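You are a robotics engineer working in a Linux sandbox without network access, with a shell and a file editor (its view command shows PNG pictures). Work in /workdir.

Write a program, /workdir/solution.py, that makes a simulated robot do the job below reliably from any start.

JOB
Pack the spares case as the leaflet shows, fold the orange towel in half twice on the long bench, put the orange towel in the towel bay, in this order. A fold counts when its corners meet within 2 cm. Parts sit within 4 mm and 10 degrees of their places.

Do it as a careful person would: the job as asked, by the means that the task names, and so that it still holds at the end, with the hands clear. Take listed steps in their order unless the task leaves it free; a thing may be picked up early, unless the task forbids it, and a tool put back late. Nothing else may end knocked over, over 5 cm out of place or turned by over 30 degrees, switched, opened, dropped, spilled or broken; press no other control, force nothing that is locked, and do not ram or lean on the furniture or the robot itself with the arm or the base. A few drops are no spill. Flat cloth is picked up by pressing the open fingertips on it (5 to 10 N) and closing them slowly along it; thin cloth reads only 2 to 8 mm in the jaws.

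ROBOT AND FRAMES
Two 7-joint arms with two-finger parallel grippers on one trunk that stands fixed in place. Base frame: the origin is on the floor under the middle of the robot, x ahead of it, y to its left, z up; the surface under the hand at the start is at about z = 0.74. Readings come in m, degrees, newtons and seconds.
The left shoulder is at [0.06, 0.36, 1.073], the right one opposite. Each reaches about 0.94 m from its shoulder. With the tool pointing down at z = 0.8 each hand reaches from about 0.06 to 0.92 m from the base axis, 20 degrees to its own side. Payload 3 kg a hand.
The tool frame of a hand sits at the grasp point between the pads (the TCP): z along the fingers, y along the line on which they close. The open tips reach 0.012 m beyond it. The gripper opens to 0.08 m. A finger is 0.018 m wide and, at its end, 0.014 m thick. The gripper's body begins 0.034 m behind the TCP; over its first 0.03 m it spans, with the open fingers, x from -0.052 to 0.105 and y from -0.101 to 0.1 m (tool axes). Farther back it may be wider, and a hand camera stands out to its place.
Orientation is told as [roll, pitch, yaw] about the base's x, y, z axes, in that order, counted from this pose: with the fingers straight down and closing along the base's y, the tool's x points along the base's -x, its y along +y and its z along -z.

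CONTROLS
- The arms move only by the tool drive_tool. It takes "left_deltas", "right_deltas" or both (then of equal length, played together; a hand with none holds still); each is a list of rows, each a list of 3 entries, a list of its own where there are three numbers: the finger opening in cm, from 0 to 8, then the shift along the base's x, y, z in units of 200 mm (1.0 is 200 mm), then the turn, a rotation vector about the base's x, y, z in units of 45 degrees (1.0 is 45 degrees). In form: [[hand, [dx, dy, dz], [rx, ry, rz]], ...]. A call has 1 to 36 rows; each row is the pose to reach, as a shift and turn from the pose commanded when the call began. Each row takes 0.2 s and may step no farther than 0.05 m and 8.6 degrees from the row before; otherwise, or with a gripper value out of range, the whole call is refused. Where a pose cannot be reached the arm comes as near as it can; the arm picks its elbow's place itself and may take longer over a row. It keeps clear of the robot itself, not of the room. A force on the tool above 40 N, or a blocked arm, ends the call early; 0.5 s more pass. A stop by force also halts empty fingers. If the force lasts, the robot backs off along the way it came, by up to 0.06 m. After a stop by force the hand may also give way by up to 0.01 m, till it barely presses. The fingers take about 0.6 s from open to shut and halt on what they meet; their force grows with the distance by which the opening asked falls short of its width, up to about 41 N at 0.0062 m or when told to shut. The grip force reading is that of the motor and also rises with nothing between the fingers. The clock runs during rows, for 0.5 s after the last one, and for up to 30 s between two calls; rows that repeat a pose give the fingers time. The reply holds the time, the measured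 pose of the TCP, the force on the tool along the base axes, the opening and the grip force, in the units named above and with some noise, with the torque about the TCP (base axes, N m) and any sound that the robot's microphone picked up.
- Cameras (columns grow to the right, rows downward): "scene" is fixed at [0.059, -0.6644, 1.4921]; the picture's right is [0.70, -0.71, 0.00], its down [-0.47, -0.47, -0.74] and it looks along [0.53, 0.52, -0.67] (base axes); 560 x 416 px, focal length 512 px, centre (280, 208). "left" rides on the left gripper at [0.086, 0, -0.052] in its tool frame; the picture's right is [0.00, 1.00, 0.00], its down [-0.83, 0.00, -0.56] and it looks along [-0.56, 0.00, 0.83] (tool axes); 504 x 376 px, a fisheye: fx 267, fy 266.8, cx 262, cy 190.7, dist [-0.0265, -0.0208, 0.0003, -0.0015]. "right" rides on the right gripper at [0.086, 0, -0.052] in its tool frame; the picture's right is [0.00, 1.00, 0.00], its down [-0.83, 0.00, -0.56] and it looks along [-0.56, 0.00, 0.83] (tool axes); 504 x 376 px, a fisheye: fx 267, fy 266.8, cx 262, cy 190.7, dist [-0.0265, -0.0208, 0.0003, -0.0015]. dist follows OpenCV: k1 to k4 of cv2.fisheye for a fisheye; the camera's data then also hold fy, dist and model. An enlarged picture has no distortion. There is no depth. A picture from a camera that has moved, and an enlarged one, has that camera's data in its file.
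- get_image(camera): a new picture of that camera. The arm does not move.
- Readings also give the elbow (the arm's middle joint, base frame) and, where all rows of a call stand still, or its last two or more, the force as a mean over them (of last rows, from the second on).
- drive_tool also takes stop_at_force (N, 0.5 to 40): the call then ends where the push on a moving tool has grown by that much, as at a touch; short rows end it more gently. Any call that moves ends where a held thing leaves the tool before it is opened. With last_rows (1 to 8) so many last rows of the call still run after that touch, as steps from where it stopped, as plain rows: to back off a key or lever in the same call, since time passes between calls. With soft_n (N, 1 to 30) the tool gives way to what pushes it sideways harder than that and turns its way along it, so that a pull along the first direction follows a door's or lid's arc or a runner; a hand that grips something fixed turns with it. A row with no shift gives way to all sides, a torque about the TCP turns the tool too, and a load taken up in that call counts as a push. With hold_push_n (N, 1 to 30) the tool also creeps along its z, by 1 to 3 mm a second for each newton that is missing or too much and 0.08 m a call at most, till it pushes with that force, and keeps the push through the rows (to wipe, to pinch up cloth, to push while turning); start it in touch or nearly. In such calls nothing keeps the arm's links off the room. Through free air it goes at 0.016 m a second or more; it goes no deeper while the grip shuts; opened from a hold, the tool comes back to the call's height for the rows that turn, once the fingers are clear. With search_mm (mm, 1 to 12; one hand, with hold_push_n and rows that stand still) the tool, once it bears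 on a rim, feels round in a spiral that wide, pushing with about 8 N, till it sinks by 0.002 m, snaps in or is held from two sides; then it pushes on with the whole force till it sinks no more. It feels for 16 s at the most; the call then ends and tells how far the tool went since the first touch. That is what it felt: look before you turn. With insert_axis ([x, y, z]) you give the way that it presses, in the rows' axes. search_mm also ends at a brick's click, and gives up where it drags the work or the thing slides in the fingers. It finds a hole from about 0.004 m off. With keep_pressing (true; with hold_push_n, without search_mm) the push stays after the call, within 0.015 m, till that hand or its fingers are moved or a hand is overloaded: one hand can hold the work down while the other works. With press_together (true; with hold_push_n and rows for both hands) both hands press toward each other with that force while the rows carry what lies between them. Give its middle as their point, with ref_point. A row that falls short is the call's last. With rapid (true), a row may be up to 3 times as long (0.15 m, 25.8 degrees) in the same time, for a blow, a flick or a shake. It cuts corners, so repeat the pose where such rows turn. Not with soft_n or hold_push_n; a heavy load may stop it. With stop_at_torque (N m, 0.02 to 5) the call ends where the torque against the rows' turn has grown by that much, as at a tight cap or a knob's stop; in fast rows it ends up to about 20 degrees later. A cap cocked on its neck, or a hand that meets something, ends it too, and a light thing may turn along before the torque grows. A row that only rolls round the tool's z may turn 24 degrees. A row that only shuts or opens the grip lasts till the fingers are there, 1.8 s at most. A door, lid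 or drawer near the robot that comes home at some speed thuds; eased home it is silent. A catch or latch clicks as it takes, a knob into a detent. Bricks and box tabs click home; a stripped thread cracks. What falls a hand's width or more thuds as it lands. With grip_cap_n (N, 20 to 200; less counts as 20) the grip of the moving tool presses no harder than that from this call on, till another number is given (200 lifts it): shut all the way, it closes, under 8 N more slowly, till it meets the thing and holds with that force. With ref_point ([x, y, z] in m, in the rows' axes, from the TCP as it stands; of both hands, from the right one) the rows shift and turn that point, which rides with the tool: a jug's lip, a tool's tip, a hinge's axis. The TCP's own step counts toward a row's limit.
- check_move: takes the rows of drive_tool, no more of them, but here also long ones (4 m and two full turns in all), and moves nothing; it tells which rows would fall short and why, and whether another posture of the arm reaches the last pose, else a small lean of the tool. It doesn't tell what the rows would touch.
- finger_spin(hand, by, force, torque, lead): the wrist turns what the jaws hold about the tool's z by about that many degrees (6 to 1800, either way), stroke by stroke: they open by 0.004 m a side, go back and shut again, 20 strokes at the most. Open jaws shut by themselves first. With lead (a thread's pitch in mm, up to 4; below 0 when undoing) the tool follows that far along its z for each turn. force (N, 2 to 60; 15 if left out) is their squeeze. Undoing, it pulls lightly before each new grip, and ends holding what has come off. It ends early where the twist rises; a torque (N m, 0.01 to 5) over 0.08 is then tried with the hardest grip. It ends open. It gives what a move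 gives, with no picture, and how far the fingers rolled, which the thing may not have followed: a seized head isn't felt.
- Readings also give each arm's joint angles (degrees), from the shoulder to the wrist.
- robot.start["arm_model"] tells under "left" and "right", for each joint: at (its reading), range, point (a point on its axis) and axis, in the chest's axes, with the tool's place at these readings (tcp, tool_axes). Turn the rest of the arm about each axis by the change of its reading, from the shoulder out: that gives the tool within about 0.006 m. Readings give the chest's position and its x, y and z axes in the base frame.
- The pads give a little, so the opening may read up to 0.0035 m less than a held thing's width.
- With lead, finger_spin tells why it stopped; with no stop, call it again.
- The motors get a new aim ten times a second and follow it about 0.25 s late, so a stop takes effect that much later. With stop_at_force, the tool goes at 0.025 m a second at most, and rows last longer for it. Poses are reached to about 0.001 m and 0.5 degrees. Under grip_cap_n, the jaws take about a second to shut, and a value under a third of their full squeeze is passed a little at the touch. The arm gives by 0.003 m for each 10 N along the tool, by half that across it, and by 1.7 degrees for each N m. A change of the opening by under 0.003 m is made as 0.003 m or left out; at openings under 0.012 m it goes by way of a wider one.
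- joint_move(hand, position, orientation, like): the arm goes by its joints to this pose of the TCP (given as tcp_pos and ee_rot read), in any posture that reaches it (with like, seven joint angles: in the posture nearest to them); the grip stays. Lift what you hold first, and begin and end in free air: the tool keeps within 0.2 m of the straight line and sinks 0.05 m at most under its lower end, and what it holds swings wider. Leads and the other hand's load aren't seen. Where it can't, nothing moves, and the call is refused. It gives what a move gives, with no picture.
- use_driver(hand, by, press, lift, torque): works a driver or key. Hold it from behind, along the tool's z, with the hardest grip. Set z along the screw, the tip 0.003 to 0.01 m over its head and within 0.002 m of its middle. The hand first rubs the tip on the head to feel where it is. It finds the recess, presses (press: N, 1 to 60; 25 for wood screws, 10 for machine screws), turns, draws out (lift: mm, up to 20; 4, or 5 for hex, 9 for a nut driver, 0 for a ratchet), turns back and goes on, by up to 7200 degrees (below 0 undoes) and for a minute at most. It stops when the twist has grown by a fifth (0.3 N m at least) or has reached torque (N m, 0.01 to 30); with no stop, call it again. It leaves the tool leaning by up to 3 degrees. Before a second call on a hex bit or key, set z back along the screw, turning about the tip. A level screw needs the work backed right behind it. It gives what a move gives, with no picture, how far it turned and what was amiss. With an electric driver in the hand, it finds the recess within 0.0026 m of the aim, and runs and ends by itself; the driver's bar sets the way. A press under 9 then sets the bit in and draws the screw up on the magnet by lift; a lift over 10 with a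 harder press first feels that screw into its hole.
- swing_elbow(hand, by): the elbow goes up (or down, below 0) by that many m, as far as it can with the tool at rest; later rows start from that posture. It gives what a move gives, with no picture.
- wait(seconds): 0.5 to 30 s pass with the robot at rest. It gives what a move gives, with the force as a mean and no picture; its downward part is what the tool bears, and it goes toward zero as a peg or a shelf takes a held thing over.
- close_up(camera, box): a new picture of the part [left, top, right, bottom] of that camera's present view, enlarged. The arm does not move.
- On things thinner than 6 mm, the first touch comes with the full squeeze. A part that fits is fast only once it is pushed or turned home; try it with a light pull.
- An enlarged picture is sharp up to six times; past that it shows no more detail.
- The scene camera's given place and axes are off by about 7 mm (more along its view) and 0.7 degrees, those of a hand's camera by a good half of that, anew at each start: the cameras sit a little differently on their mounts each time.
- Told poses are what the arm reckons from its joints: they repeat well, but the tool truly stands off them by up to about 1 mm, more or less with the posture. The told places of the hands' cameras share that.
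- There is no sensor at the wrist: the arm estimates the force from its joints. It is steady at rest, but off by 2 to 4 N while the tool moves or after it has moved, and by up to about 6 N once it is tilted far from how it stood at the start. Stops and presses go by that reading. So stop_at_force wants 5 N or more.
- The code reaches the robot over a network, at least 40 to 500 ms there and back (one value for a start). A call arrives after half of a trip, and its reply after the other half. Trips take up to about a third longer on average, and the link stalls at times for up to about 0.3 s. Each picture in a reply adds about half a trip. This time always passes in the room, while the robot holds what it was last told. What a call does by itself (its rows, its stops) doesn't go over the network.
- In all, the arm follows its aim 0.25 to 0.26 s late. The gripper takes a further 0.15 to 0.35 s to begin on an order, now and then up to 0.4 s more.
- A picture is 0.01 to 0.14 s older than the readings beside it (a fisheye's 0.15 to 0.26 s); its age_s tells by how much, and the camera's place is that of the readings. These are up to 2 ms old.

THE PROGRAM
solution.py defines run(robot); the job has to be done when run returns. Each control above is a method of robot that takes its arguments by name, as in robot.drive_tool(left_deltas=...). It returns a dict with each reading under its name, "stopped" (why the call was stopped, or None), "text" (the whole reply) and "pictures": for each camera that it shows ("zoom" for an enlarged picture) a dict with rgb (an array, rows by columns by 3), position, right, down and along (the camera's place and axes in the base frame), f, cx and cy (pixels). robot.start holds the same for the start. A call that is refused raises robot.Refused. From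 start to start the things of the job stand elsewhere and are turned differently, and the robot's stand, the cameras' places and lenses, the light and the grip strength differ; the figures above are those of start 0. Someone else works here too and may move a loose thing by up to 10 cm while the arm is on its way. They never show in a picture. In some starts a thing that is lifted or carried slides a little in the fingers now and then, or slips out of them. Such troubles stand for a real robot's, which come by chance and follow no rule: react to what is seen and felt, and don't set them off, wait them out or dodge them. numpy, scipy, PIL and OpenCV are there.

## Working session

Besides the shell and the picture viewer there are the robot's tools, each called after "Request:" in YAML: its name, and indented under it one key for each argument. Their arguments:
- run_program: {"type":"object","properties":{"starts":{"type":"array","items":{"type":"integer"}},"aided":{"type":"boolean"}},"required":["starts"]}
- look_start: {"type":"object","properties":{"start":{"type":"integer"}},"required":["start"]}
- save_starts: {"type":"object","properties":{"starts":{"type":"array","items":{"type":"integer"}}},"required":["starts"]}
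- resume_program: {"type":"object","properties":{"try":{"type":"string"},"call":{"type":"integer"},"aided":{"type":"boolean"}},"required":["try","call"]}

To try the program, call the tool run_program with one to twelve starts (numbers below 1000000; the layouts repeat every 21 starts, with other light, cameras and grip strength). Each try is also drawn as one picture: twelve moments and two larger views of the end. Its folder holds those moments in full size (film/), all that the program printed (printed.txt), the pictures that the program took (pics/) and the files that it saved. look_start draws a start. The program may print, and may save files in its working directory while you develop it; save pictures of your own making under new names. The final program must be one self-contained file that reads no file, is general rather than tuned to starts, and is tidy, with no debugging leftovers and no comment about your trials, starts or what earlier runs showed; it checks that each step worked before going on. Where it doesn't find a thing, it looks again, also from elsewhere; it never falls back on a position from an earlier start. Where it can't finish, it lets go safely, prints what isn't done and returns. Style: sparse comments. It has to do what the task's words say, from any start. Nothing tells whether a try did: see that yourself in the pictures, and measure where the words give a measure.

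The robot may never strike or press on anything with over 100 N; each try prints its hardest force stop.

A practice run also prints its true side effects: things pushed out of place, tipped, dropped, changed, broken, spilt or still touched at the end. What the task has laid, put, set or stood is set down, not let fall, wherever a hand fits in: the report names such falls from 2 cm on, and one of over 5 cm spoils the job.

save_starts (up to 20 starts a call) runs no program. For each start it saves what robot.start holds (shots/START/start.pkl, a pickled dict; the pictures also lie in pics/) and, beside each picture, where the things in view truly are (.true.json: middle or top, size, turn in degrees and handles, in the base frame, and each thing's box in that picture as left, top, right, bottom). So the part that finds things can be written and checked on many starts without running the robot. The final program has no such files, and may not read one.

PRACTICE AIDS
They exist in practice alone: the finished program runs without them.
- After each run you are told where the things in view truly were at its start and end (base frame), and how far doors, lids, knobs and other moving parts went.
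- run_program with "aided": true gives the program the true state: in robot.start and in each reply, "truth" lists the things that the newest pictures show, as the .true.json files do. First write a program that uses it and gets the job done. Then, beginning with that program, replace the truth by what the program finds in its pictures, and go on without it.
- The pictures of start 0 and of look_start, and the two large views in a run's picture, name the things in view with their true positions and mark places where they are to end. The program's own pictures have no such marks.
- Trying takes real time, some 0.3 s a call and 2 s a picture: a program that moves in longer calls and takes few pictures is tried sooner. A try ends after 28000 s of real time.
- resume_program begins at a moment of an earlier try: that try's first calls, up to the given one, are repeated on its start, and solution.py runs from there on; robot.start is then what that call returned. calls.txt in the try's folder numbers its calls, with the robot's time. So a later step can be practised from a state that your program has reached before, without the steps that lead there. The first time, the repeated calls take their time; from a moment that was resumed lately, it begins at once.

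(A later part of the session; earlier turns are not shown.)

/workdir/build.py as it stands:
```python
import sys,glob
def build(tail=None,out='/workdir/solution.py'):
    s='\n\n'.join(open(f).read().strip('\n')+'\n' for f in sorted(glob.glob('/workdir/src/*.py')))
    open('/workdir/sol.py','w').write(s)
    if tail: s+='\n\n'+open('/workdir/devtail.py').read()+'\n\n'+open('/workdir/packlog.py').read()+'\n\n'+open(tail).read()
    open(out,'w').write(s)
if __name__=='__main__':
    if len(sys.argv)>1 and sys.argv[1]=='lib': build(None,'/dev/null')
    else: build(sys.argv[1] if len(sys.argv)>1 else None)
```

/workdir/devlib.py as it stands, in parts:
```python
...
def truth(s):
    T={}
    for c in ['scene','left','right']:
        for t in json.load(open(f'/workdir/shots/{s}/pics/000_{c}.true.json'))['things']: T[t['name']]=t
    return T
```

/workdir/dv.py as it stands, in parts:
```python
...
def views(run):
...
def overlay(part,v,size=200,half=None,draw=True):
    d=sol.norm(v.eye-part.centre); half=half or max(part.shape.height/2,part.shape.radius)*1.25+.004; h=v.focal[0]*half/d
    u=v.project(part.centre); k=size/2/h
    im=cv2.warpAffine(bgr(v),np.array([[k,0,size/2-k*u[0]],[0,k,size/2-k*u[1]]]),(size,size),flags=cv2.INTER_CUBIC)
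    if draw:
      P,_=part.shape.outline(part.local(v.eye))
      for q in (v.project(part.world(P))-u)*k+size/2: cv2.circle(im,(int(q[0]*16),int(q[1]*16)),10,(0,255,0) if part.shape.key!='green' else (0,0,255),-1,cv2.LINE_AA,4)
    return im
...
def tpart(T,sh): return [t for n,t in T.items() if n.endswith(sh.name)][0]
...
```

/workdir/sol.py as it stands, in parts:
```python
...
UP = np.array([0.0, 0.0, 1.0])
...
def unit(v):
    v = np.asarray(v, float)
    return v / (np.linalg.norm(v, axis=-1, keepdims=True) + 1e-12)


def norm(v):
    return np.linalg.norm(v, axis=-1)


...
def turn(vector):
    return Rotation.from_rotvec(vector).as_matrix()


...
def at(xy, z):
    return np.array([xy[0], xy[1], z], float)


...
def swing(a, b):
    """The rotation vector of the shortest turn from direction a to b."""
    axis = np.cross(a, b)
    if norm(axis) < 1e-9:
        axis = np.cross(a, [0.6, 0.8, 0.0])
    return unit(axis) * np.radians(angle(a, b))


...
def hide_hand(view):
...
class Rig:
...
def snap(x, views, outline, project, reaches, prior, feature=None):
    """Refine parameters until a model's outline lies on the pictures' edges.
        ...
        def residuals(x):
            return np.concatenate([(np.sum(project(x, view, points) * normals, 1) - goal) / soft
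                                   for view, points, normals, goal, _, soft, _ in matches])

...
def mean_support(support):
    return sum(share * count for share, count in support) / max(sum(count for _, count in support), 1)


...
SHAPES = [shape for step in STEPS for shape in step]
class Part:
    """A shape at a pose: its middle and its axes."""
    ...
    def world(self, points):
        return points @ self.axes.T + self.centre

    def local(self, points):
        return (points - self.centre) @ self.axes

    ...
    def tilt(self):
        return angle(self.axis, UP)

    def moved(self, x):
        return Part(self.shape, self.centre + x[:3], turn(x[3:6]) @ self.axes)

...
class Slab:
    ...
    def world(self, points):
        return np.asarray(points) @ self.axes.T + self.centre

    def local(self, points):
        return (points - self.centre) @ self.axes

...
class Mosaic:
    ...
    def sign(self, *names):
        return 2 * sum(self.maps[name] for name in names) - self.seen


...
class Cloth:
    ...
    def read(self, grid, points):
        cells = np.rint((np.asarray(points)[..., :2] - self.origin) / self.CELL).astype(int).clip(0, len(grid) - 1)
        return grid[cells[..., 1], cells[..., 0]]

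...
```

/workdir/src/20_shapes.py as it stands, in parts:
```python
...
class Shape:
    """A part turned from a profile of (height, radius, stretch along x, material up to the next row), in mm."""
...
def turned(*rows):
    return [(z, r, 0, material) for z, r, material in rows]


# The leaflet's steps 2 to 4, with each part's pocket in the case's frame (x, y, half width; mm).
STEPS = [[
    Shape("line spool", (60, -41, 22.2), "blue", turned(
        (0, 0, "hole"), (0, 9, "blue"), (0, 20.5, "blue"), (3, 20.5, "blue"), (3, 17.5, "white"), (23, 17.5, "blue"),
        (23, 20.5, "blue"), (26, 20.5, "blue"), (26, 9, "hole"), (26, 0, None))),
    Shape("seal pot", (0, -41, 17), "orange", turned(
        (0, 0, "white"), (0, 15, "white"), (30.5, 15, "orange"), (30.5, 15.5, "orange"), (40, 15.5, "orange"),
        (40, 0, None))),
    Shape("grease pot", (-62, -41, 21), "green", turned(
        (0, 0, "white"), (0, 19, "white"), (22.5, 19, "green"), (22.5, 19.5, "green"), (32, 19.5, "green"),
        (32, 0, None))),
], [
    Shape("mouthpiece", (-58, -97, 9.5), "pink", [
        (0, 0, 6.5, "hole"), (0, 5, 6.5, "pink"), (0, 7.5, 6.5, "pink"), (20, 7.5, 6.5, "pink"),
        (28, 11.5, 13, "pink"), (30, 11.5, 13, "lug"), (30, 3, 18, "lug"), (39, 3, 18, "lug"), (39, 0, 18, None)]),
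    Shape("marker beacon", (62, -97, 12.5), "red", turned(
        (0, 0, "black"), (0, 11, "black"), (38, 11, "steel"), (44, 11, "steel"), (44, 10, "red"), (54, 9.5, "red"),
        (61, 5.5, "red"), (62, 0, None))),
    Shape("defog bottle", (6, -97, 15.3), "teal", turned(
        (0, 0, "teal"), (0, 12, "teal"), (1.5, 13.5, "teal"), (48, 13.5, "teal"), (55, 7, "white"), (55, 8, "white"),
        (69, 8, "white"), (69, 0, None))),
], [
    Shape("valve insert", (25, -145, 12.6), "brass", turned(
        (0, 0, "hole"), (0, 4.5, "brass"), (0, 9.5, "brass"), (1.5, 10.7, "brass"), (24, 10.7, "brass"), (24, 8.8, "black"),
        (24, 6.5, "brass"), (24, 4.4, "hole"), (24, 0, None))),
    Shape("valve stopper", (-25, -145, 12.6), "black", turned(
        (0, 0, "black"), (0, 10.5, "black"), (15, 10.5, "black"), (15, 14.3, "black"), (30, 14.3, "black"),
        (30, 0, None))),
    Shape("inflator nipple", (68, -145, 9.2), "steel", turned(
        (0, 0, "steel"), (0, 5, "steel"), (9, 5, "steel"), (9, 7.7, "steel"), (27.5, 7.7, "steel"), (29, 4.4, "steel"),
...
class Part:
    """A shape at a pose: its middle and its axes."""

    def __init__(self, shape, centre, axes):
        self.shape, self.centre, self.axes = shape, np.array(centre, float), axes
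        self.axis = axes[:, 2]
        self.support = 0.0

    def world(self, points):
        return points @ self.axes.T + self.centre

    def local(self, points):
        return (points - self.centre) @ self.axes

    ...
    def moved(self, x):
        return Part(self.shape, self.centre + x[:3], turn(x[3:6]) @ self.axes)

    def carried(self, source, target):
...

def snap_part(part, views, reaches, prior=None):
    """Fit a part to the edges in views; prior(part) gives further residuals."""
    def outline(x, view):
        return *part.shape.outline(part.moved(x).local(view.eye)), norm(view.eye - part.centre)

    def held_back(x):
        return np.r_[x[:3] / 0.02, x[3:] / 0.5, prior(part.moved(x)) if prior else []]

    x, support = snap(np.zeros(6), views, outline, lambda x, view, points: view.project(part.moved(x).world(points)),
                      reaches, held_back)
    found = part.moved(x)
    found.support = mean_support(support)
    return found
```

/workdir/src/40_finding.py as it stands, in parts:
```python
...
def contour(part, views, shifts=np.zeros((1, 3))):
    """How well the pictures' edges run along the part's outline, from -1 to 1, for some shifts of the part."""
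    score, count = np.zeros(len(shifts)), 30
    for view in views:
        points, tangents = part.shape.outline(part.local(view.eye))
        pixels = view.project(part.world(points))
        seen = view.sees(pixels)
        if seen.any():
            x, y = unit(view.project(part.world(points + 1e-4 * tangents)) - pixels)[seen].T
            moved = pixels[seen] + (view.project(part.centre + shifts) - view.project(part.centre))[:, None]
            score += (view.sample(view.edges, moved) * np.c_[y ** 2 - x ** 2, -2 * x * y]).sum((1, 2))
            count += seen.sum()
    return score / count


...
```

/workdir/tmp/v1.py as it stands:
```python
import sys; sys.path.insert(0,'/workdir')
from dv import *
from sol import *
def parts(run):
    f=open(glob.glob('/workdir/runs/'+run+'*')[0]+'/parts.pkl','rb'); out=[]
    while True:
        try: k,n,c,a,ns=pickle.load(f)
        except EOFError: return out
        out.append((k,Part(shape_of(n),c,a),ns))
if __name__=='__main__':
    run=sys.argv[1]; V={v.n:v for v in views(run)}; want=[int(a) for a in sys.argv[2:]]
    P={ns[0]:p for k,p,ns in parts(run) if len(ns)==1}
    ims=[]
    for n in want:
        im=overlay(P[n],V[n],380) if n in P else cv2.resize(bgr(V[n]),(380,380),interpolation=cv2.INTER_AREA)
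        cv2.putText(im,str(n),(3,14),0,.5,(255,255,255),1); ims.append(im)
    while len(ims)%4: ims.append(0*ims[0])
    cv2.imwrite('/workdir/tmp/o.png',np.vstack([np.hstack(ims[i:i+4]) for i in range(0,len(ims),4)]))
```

View /workdir/tmp/o.png

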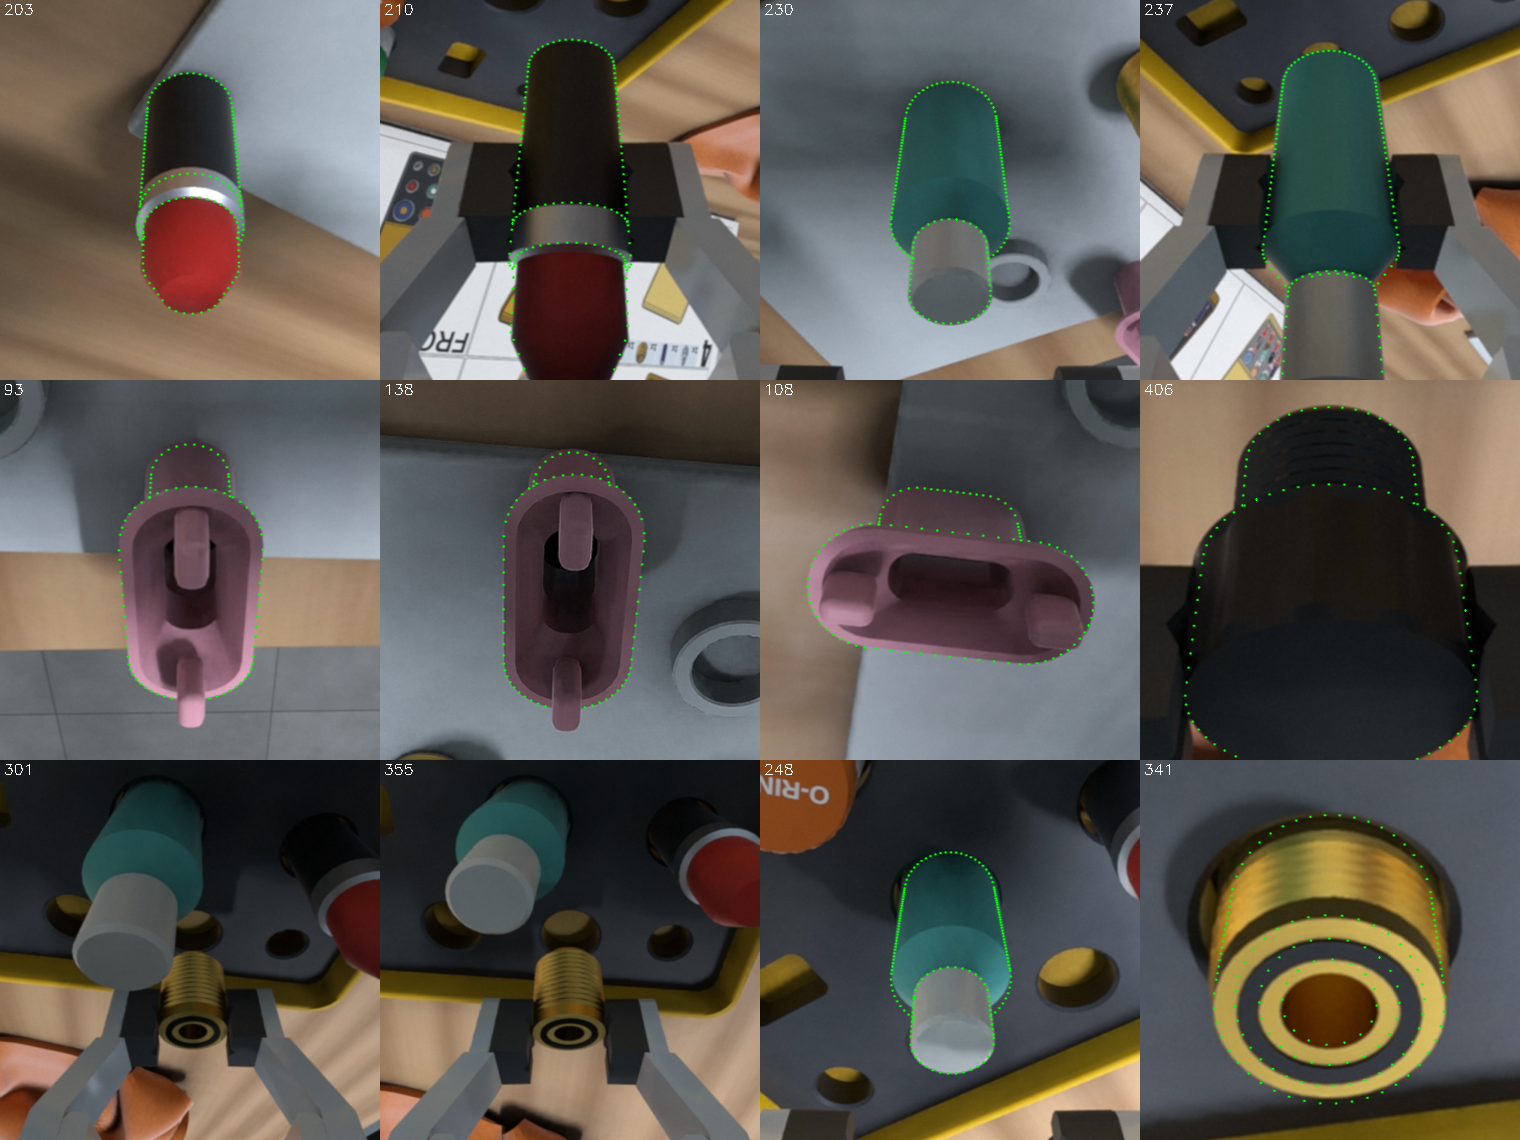

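```bash
cd /workdir && python3 - <<'E'
import sys; sys.path.insert(0,'/workdir')
import json,glob
from devlib import truth
for s in range(21):
    T=truth(s)
    for n,t in (T.items() if isinstance(T,dict) else [(t['name'],t) for t in T]):
        if t.get('tilt',0)>60 and ('mouth' in n or 'nipple' in n or 'stopper' in n or 'spool' in n or 'beacon' in n or 'bottle' in n): print(s,n,t['centre'],t['tilt'],t['foot_top_z'])
E
grep -E "^(39|58|77|206|233|292|402) " runs/055_start8/drive.txt | cut -c1-120; head -c 1500 runs/055_start8/calls.txt; ls runs/055_start8 | head; ls -la --time-style=full-iso runs/055_start8/pics | awk '{print $7,$9}' | sed -n '40,75p'
```

```text
0 pink mouthpiece [0.357, 0.077, 0.751] 84 [0.737, 0.764]
1 teal defog bottle [0.751, 0.107, 0.754] 90 [0.736, 0.772]
1 black valve stopper [0.691, 0.033, 0.754] 77 [0.732, 0.776]
2 teal defog bottle [0.745, 0.115, 0.754] 90 [0.736, 0.772]
2 marker beacon [0.36, 0.027, 0.751] 90 [0.737, 0.765]
3 pink mouthpiece [0.665, 0.401, 0.751] 84 [0.737, 0.764]
4 black valve stopper [0.446, 0.17, 0.755] 180 [0.74, 0.77]
6 pink mouthpiece [0.503, 0.284, 0.751] 84 [0.737, 0.764]
9 pink mouthpiece [0.636, 0.189, 0.751] 84 [0.737, 0.764]
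9 inflator nipple [0.319, 0.325, 0.748] 90 [0.74, 0.756]
10 teal defog bottle [0.7, 0.202, 0.754] 90 [0.736, 0.772]
10 pink mouthpiece [0.576, 0.248, 0.751] 84 [0.737, 0.764]
11 marker beacon [0.428, 0.079, 0.751] 90 [0.74, 0.762]
12 marker beacon [0.445, 0.033, 0.751] 90 [0.735, 0.767]
12 inflator nipple [0.593, 0.029, 0.748] 90 [0.738, 0.758]
13 black valve stopper [0.325, 0.226, 0.754] 77 [0.732, 0.776]
13 inflator nipple [0.599, 0.127, 0.748] 90 [0.738, 0.758]
14 black valve stopper [0.515, -0.029, 0.755] 90 [0.736, 0.773]
16 marker beacon [0.637, 0.22, 0.751] 90 [0.737, 0.765]
16 black valve stopper [0.267, 0.029, 0.755] 90 [0.74, 0.769]
19 inflator nipple [0.751, 0.204, 0.748] 90 [0.738, 0.758]
20 black valve stopper [0.44, -0.06, 0.755] 180 [0.74, 0.77]
39 80.2 [('r', 2, [0.6996, 0.1882, 0.7793], [0.4, 23.6, -134.9], [1.8, 0.0, 0.3], 0.04, 27.9, [25.2, 73.7, 26.0, 56.0, -
58 115.6 [('r', 2, [0.4596, 0.0736, 0.7798], [-0.1, 0.3, 59.8], [0.5, -0.7, -0.5], 0.0307, 28.0, [37.6, 35.2, 9.2, 116.7
77 148.6 [('r', 2, [0.5712, 0.0451, 0.7761], [4.9, -16.3, 71.5], [0.6, -2.0, -0.5], 0.0382, 28.4, [19.2, 42.9, 18.3, 109
206 458.4 [('r', 2, [0.6998, 0.0675, 0.7842], [0.0, -12.3, 30.2], [1.3, -1.6, 1.6], 0.0215, 28.0, [22.5, 57.7, 14.5, 77.
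233 501.4 [('r', 2, [0.6202, 0.1144, 0.7894], [0.5, -0.1, 59.6], [-0.1, -0.1, -0.1], 0.027, 28.5, [21.1, 58.2, 26.1, 76.
292 594.8 [('r', 2, [0.5624, 0.1317, 0.7728], [0.0, 0.8, 105.0], [0.3, -0.8, 0.4], 0.0215, 27.4, [20.2, 56.5, 30.2, 85.2
402 836.1 [('r', 2, [0.4177, 0.2203, 0.7781], [0.0, -0.2, 104.7], [0.5, -1.1, 1.2], 0.0283, 27.9, [28.9, 54.2, 34.5, 92.
1 1.5 s drive_tool
2 1.9 s close_up
3 2.5 s close_up
4 4.8 s drive_tool
5 5.1 s close_up
6 5.7 s close_up
7 8.0 s drive_tool
8 8.4 s close_up
9 8.9 s close_up
10 11.6 s drive_tool
11 14.7 s drive_tool
12 15.1 s get_image
13 15.7 s get_image
14 17.9 s drive_tool
15 18.3 s get_image
16 18.9 s get_image
17 23.7 s drive_tool
18 27.9 s drive_tool
19 28.3 s close_up
20 28.9 s close_up
21 32.6 s drive_tool
22 33.0 s close_up
23 33.6 s close_up
24 37.5 s drive_tool
25 37.9 s close_up
26 38.4 s close_up
27 48.4 s drive_tool
28 52.6 s drive_tool
29 53.0 s close_up
30 56.6 s drive_tool
31 57.0 s close_up
32 60.9 s drive_tool
33 61.3 s close_up
34 70.2 s drive_tool
35 72.4 s drive_tool
36 72.8 s close_up
37 74.3 s drive_tool
38 78.1 s drive_tool
39 80.2 s drive_tool
40 81.9 s drive_tool
41 83.2 s drive_tool
42 89.3 s drive_tool
43 89.7 s close_up
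44 90.3 s close_up
45 91.6 s drive_tool
46 95.5 s drive_tool
47 95.9 s close_up
48 96.5 s close_up
49 97.8 s drive_tool
50 100.1 s drive_tool
51 101.8 s drive_tool
52 103.4 s drive_tool
53 103.8 s close_up
54 108.3 s drive_tool
55 108.7 s close_up
56 110.2 s drive_tool
57 113.9 s drive_tool
58 115.6 s drive_tool
59 117.3 s drive_tool
60 118.4 s drive_tool
61 122.1 s drive_tool
62 122.4 s close_up
63 123.0 s close_up
64 124.3 s drive_tool
65 127.6 s drive_tool
66 128.0 s close_up
67 128.6 s close_up
68 129.9 s drive_tool
69 132.2 s drive_tool
70 133.6 s drive_tool
71 135.3 s drive_tool
72 135.7 s close_up
73 140.5 s drive_tool
74 140.8 s close_upcalls.txt
drive.txt
film
film.png
log.txt
parts.pkl
pics
printed.txt
solution.py
views.pkl
00:00:00.000000000 032_zoom.json
00:00:00.000000000 032_zoom.png
00:00:00.000000000 036_zoom.json
00:00:00.000000000 036_zoom.png
00:00:00.000000000 039_zoom.json
00:00:00.000000000 039_zoom.png
00:00:00.000000000 041_zoom.json
00:00:00.000000000 041_zoom.png
00:00:00.000000000 045_zoom.json
00:00:00.000000000 045_zoom.png
00:00:00.000000000 055_zoom.json
00:00:00.000000000 055_zoom.png
00:00:00.000000000 056_zoom.json
00:00:00.000000000 056_zoom.png
00:00:00.000000000 060_zoom.json
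00:00:00.000000000 060_zoom.png
00:00:00.000000000 061_zoom.json
00:00:00.000000000 061_zoom.png
00:00:00.000000000 067_zoom.json
00:00:00.000000000 067_zoom.png
00:00:00.000000000 070_zoom.json
00:00:00.000000000 070_zoom.png
00:00:00.000000000 079_zoom.json
00:00:00.000000000 079_zoom.png
00:00:00.000000000 080_zoom.json
00:00:00.000000000 080_zoom.png
00:00:00.000000000 083_zoom.json
00:00:00.000000000 083_zoom.png
00:00:00.000000000 084_zoom.json
00:00:00.000000000 084_zoom.png
00:00:00.000000000 090_zoom.json
00:00:00.000000000 090_zoom.png
00:00:00.000000000 093_zoom.json
00:00:00.000000000 093_zoom.png
00:00:00.000000000 102_zoom.json
00:00:00.000000000 102_zoom.png
```

```bash
cd /workdir && cat > tmp/refit.py <<'E'
# joint fit of profile rows to close single views
import sys; sys.path.insert(0,'/workdir'); sys.path.insert(0,'/workdir/tmp')
from v1 import *
np.set_printoptions(precision=2,suppress=True,linewidth=200)
runs=[glob.os.path.basename(r) for a in sys.argv[1].split(',') for r in sorted(glob.glob('/workdir/runs/'+a+'*'))]
data={sh:[] for sh in SHAPES}
for run in runs:
    V={v.n:v for v in views(run)}
    for k,p,ns in parts(run):
        if len(ns)!=1: continue
        v=V[ns[0]]; t=tpart(v.truth,p.shape); hide_hand(v)
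        if k=='confirm' and t['tilt']==0 and abs(t['foot_top_z'][0]-.744)>.003 and p.tilt()<5:
            data[p.shape].append((v,Part(p.shape,at(p.centre,t['foot_top_z'][0]+p.shape.height/2),turn(swing(p.axis,UP))@p.axes),'b'))
        if k=='held' and t['tilt']<=1 and p.tilt()<8:
            data[p.shape].append((v,Part(p.shape,t['centre'],turn(swing(p.axis,UP))@p.axes),'h'))
for sh in SHAPES:
    D=data[sh][:14]
    if not D or (len(sys.argv)>2 and sh.key not in sys.argv[2:]): continue
    n=len(sh.z); zs,zi=np.unique(np.round(sh.z,5),return_inverse=True); rs,ri=np.unique(np.round(sh.r,5),return_inverse=True)
    N=len(zs)+len(rs)+1; vs=[d[0] for d in D]; idx={id(v):i for i,v in enumerate(vs)}
    prof=np.c_[sh.r,sh.z]
    def deform(x,P):
        st=np.interp(P[:,2],sh.levels,sh.widths[1]) if not sh.round else 0*P[:,2]
        cx=np.sign(P[:,0])*np.minimum(np.abs(P[:,0]),st); rad=np.c_[P[:,0]-cx,P[:,1]]; q=np.c_[norm(rad),P[:,2]]
        a,b=prof[:-1],prof[1:]; t=(((q[:,None]-a)*(b-a)).sum(-1)/(((b-a)**2).sum(-1)+1e-14)).clip(0,1)
        k=norm(a+t[...,None]*(b-a)-q[:,None]).argmin(1); t=t[np.arange(len(k)),k]
        dz=x[:len(zs)][zi]; dr=x[len(zs):N-1][ri]
        return P+np.c_[unit(rad)*((1-t)*dr[k]+t*dr[k+1])[:,None],(1-t)*dz[k]+t*dz[k+1]]+np.c_[cx*x[N-1]/.01,0*cx,0*cx]
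    def pose(x,v): i=idx[id(v)]; return D[i][1].moved(x[N+6*i:N+6*i+6])
    def outline(x,v): p=pose(x,v); return *sh.outline(p.local(v.eye)),norm(v.eye-p.centre)
    cache={}
    def project(x,v,P):
        key=(id(v),P.tobytes(),x[:N].tobytes())
        if key not in cache: cache[key]=deform(x,P)
        return v.project(pose(x,v).world(cache[key]))
    def prior(x):
        r=[x[:N]/.0005,[x[0]/.00001,x[len(zs)-1]/.00005]]
        for i,(v,p,k) in enumerate(D): r.append(x[N+6*i:N+6*i+6]/([.002,.002,.0002,.0005,.0005,.1] if k=='b' else [.0003,.0003,.0002,.002,.002,.1]))
        return np.concatenate(r)
    x,sup=snap(np.zeros(N+6*len(D)),vs,outline,project,[.003,.002,.0015,.001,.0007,.0007],prior)
    print(sh.name,''.join(d[2] for d in D),'sup %.2f'%mean_support(sup),'stretch %.2f'%(x[N-1]*1000))
    print('   ',[(round(z,1),round(r,2)) for z,r in zip(((sh.z+sh.height/2+x[:len(zs)][zi])*1000).tolist(),((sh.r+x[len(zs):N-1][ri])*1000).tolist())])
    print('    dz',np.array([x[N+6*i+2]*1000 for i in range(len(D))]))
E
python3 tmp/refit.py 055
```

```text
line spool bhh sup 0.94 stretch 0.00
    [(0.0, 0.0), (0.0, 8.86), (0.0, 20.47), (3.6, 20.47), (3.6, 17.89), (22.1, 17.89), (22.1, 20.47), (26.0, 20.47), (26.0, 8.86), (26.0, 0.0)]
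    dz [ 0.02  0.04 -0.01]
seal pot bhh sup 0.94 stretch 0.00
    [(0.0, 0.0), (0.0, 15.38), (30.9, 15.38), (30.9, 15.34), (40.0, 15.34), (40.0, 0.0)]
    dz [-0.06 -0.15  0.23]
grease pot hh sup 0.85 stretch 0.00
    [(0.0, 0.0), (0.0, 19.28), (23.0, 19.28), (23.0, 19.34), (32.0, 19.34), (32.0, 0.0)]
    dz [ 0.4  -0.01]
mouthpiece bbbbbbbb sup 0.75 stretch 0.38
    [(0.0, 0.0), (0.0, 5.0), (0.0, 8.42), (20.0, 8.42), (28.7, 11.55), (29.4, 11.55), (29.4, 2.84), (39.0, 2.84), (39.0, 0.0)]
    dz [-0.04 -0.02  0.    0.07 -0.03  0.03 -0.    0.05]
marker beacon bh sup 0.71 stretch 0.00
    [(-0.0, 0.0), (-0.0, 10.94), (38.0, 10.94), (44.1, 10.94), (44.1, 9.93), (54.2, 10.11), (61.3, 5.98), (62.0, 0.0)]
    dz [ 0.06 -0.04]
defog bottle bhhh sup 0.75 stretch 0.00
    [(-0.0, 0.0), (-0.0, 12.03), (1.7, 13.84), (47.5, 13.84), (54.7, 7.65), (54.7, 8.34), (69.0, 8.34), (69.0, 0.0)]
    dz [ 0.05  0.01  0.02 -0.06]
valve insert bhbh sup 0.88 stretch 0.00
    [(-0.0, 0.0), (-0.0, 4.5), (-0.0, 9.52), (1.2, 11.22), (24.0, 11.22), (24.0, 8.49), (24.0, 6.45), (24.0, 4.43), (24.0, 0.0)]
    dz [0.04 0.13 0.06 0.17]
valve stopper bhh sup 0.65 stretch 0.00
    [(0.0, 0.0), (0.0, 10.54), (15.6, 10.54), (15.6, 14.53), (30.0, 14.53), (30.0, 0.0)]
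    dz [ 0.02 -0.08  0.05]
```

```bash
cd /workdir && python3 - <<'E'
def sub(f,a,b):
    s=open(f).read(); assert s.count(a)==1,(f,a,s.count(a)); open(f,'w').write(s.replace(a,b))
f='src/20_shapes.py'
s=open(f).read()
i=s.index('STEPS = [['); j=s.index('    Shape("inflator nipple"')
s=s[:i]+'''STEPS = [[
    Shape("line spool", (60, -41, 22.2), "blue", turned(
        (0, 0, "hole"), (0, 8.9, "blue"), (0, 20.5, "blue"), (3.6, 20.5, "blue"), (3.6, 17.9, "white"), (22.3, 17.9, "blue"),
        (22.3, 20.5, "blue"), (26, 20.5, "blue"), (26, 8.9, "hole"), (26, 0, None))),
    Shape("seal pot", (0, -41, 17), "orange", turned(
        (0, 0, "white"), (0, 15.3, "white"), (30.9, 15.3, "orange"), (40, 15.4, "orange"), (40, 0, None))),
    Shape("grease pot", (-62, -41, 21), "green", turned(
        (0, 0, "white"), (0, 19.3, "white"), (23, 19.3, "green"), (32, 19.4, "green"), (32, 0, None))),
], [
    Shape("mouthpiece", (-58, -97, 9.5), "pink", [
        (0, 0, 6.8, "hole"), (0, 5, 6.8, "pink"), (0, 8, 6.8, "pink"), (20, 8, 6.8, "pink"),
        (28.3, 11.5, 13.3, "pink"), (29.5, 11.5, 13.3, "lug"), (29.5, 3, 18, "lug"), (39, 3, 18, "lug"), (39, 0, 18, None)]),
    Shape("marker beacon", (62, -97, 12.5), "red", turned(
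        (0, 0, "black"), (0, 11, "black"), (36.5, 11, "steel"), (43, 11, "steel"), (43, 10, "red"), (54, 10, "red"),
        (58.5, 8.5, "red"), (61.2, 5, "red"), (62, 0, None))),
    Shape("defog bottle", (6, -97, 15.3), "teal", turned(
        (0, 0, "teal"), (0, 12, "teal"), (1.7, 13.8, "teal"), (47.5, 13.8, "teal"), (54.7, 7.6, "white"), (54.7, 8.3, "white"),
        (69, 8.3, "white"), (69, 0, None))),
], [
    Shape("valve insert", (25, -145, 12.6), "brass", turned(
        (0, 0, "hole"), (0, 4.5, "brass"), (0, 9.6, "brass"), (1.2, 11.1, "brass"), (24, 11.1, "brass"), (24, 8.5, "black"),
        (24, 6.5, "brass"), (24, 4.4, "hole"), (24, 0, None))),
    Shape("valve stopper", (-25, -145, 12.6), "black", turned(
        (0, 0, "black"), (0, 10.7, "black"), (15.6, 10.7, "black"), (15.6, 14.5, "black"), (30, 14.5, "black"),
        (30, 0, None))),
'''+s[j:]
i=s.index('def snap_part(')
s=s[:i]+'''def snap_part(part, views, reaches, prior):
    """Fit a part, with a little leeway in its proportions, to the edges in views; prior(part) gives further residuals."""
    def outline(x, view):
        return *part.moved(x).outline(view.eye), norm(view.eye - part.centre)

    def project(x, view, points):
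        girth = 1 + x[6] + x[7] * points[:, 2] / part.shape.height
        return view.project(part.moved(x).world(points * np.c_[girth, girth, np.full(len(girth), 1 + x[8])]))

    def held_back(x):
        return np.r_[x[:3] / 0.02, x[3:6] / 0.5, x[6:] / [0.006, 0.006, 0.003], prior(part.moved(x))]

    x, support = snap(np.zeros(9), views, outline, project, reaches, held_back)
    found = part.moved(x)
    found.support = mean_support(support)
    return found
'''
open(f,'w').write(s)
sub(f,'''    """A shape at a pose: its middle and its axes."""

    def __init__(self, shape, centre, axes):
        self.shape, self.centre, self.axes = shape, np.array(centre, float), axes
''','''    """A shape at a pose: its middle and its axes, and the height below which it is hidden."""

    def __init__(self, shape, centre, axes, sunk=0.0):
        self.shape, self.centre, self.axes, self.sunk = shape, np.array(centre, float), axes, sunk
''')
sub(f,'''turn(x[3:6]) @ self.axes)
''','''turn(x[3:6]) @ self.axes, self.sunk)

    def outline(self, eye):
        points, tangents = self.shape.outline(self.local(eye))
        shown = self.world(points)[:, 2] > self.sunk
        return points[shown], tangents[shown]
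''')
sub('src/40_finding.py','part.shape.outline(part.local(view.eye))','part.outline(view.eye)')
sub('dv.py','part.shape.outline(part.local(v.eye))','part.outline(v.eye)')
E
python3 build.py lib; python3 tmp/refit.py 055 red
cat > tmp/v2.py <<'E'
import sys; sys.path.insert(0,'/workdir'); sys.path.insert(0,'/workdir/tmp')
from v1 import *
V={v.n:v for v in views('055')}; P={ns[0]:p for k,p,ns in parts('055') if len(ns)==1}; ims=[]
for n in (203,210,237,406):
    p=P[n]; v=V[n]; t=tpart(v.truth,p.shape); hide_hand(v)
    q=Part(p.shape,t['centre'],np.eye(3)); q=snap_part(q,[v],[.003,.002,.001],lambda f: np.r_[f.axis[:2]/.001,(f.centre[2]-t['centre'][2])/.0001])
    ims.append(overlay(q,v,500)[:,60:440])
cv2.imwrite('tmp/o.png',np.hstack(ims))
E
python3 tmp/v2.py
```

```text
marker beacon bh sup 0.76 stretch 0.00
    [(-0.0, 0.0), (-0.0, 10.92), (36.0, 10.92), (43.9, 10.92), (43.9, 9.92), (54.1, 9.92), (58.5, 8.32), (61.3, 5.08), (62.0, 0.0)]
    dz [0.03 0.06]
```

View /workdir/tmp/o.png

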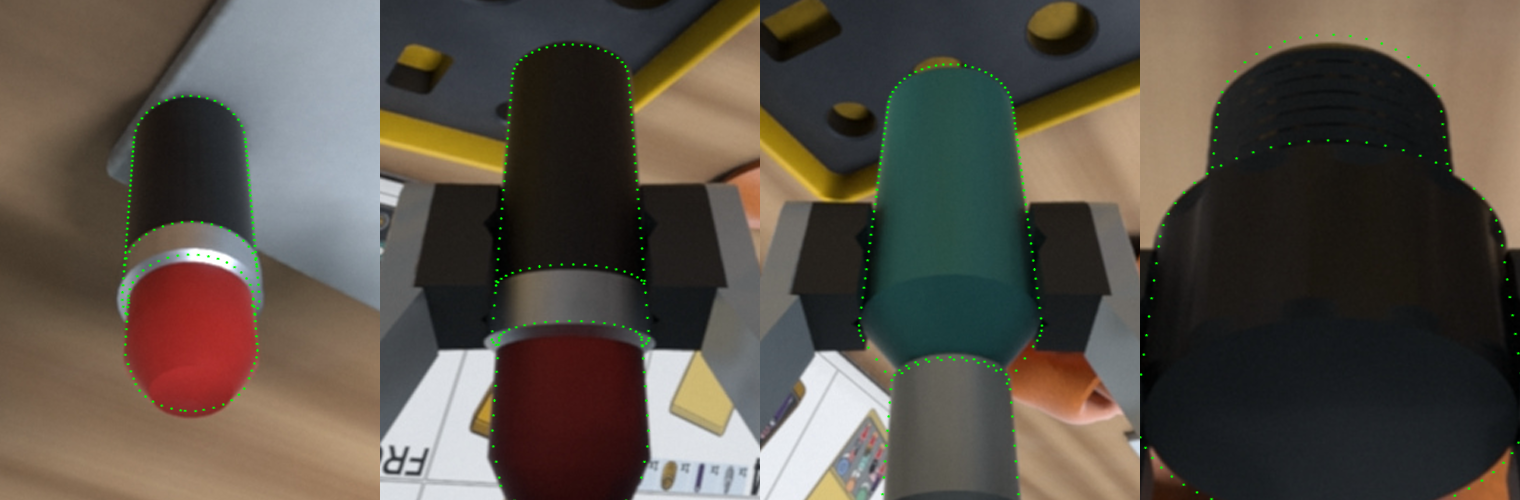

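```bash
cd /workdir && python3 - <<'E'
def sub(f,a,b):
    s=open(f).read(); assert s.count(a)==1,(f,a,s.count(a)); open(f,'w').write(s.replace(a,b))
f='src/20_shapes.py'
sub(f,'''(36.5, 11, "steel"), (43, 11, "steel"), (43, 10, "red"), (54, 10, "red"),
        (58.5, 8.5, "red"), (61.2, 5, "red"), (62, 0, None)''','''(37, 11, "steel"), (43.8, 11.3, "steel"), (44.6, 9.9, "red"), (54, 10, "red"),
        (58.8, 8.4, "red"), (61.4, 5, "red"), (62.2, 0, None)''')
sub(f,'(47.5, 13.8, "teal")','(45.3, 13.8, "teal")')
sub(f,'''(0, 10.7, "black"), (15.6, 10.7, "black"), (15.6, 14.5, "black"), (30, 14.5, "black"),
        (30, 0, None)''','''(0, 9.6, "black"), (1.2, 10.7, "black"), (15.6, 10.7, "black"), (15.6, 14.5, "black"),
        (29, 14.5, "black"), (30, 13.5, "black"), (30, 0, None)''')
E
python3 build.py lib; python3 tmp/refit.py 055 red teal black pink
```

```text
mouthpiece bbbbbbbb sup 0.72 stretch 0.12
    [(-0.0, 0.0), (-0.0, 5.0), (-0.0, 8.32), (20.0, 8.32), (28.7, 11.56), (29.6, 11.56), (29.6, 3.09), (39.0, 3.09), (39.0, 0.0)]
    dz [-0.06 -0.01  0.03  0.04 -0.03  0.03 -0.01  0.05]
marker beacon bh sup 0.80 stretch 0.00
    [(0.0, 0.0), (0.0, 10.79), (36.7, 10.79), (43.8, 11.65), (45.2, 9.89), (54.1, 10.03), (58.8, 8.24), (61.5, 5.08), (62.2, 0.0)]
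    dz [-0.02  0.23]
defog bottle bhhh sup 0.74 stretch 0.00
    [(0.0, 0.0), (0.0, 12.0), (1.7, 13.91), (45.4, 13.91), (54.7, 8.18), (54.7, 8.33), (69.0, 8.33), (69.0, 0.0)]
    dz [ 0.07 -0.03  0.15 -0.06]
valve stopper bhh sup 0.70 stretch 0.00
    [(-0.0, 0.0), (-0.0, 9.74), (1.6, 11.09), (15.9, 11.09), (15.9, 14.75), (29.3, 14.75), (30.0, 13.74), (30.0, 0.0)]
    dz [0.02 0.16 0.01]
```

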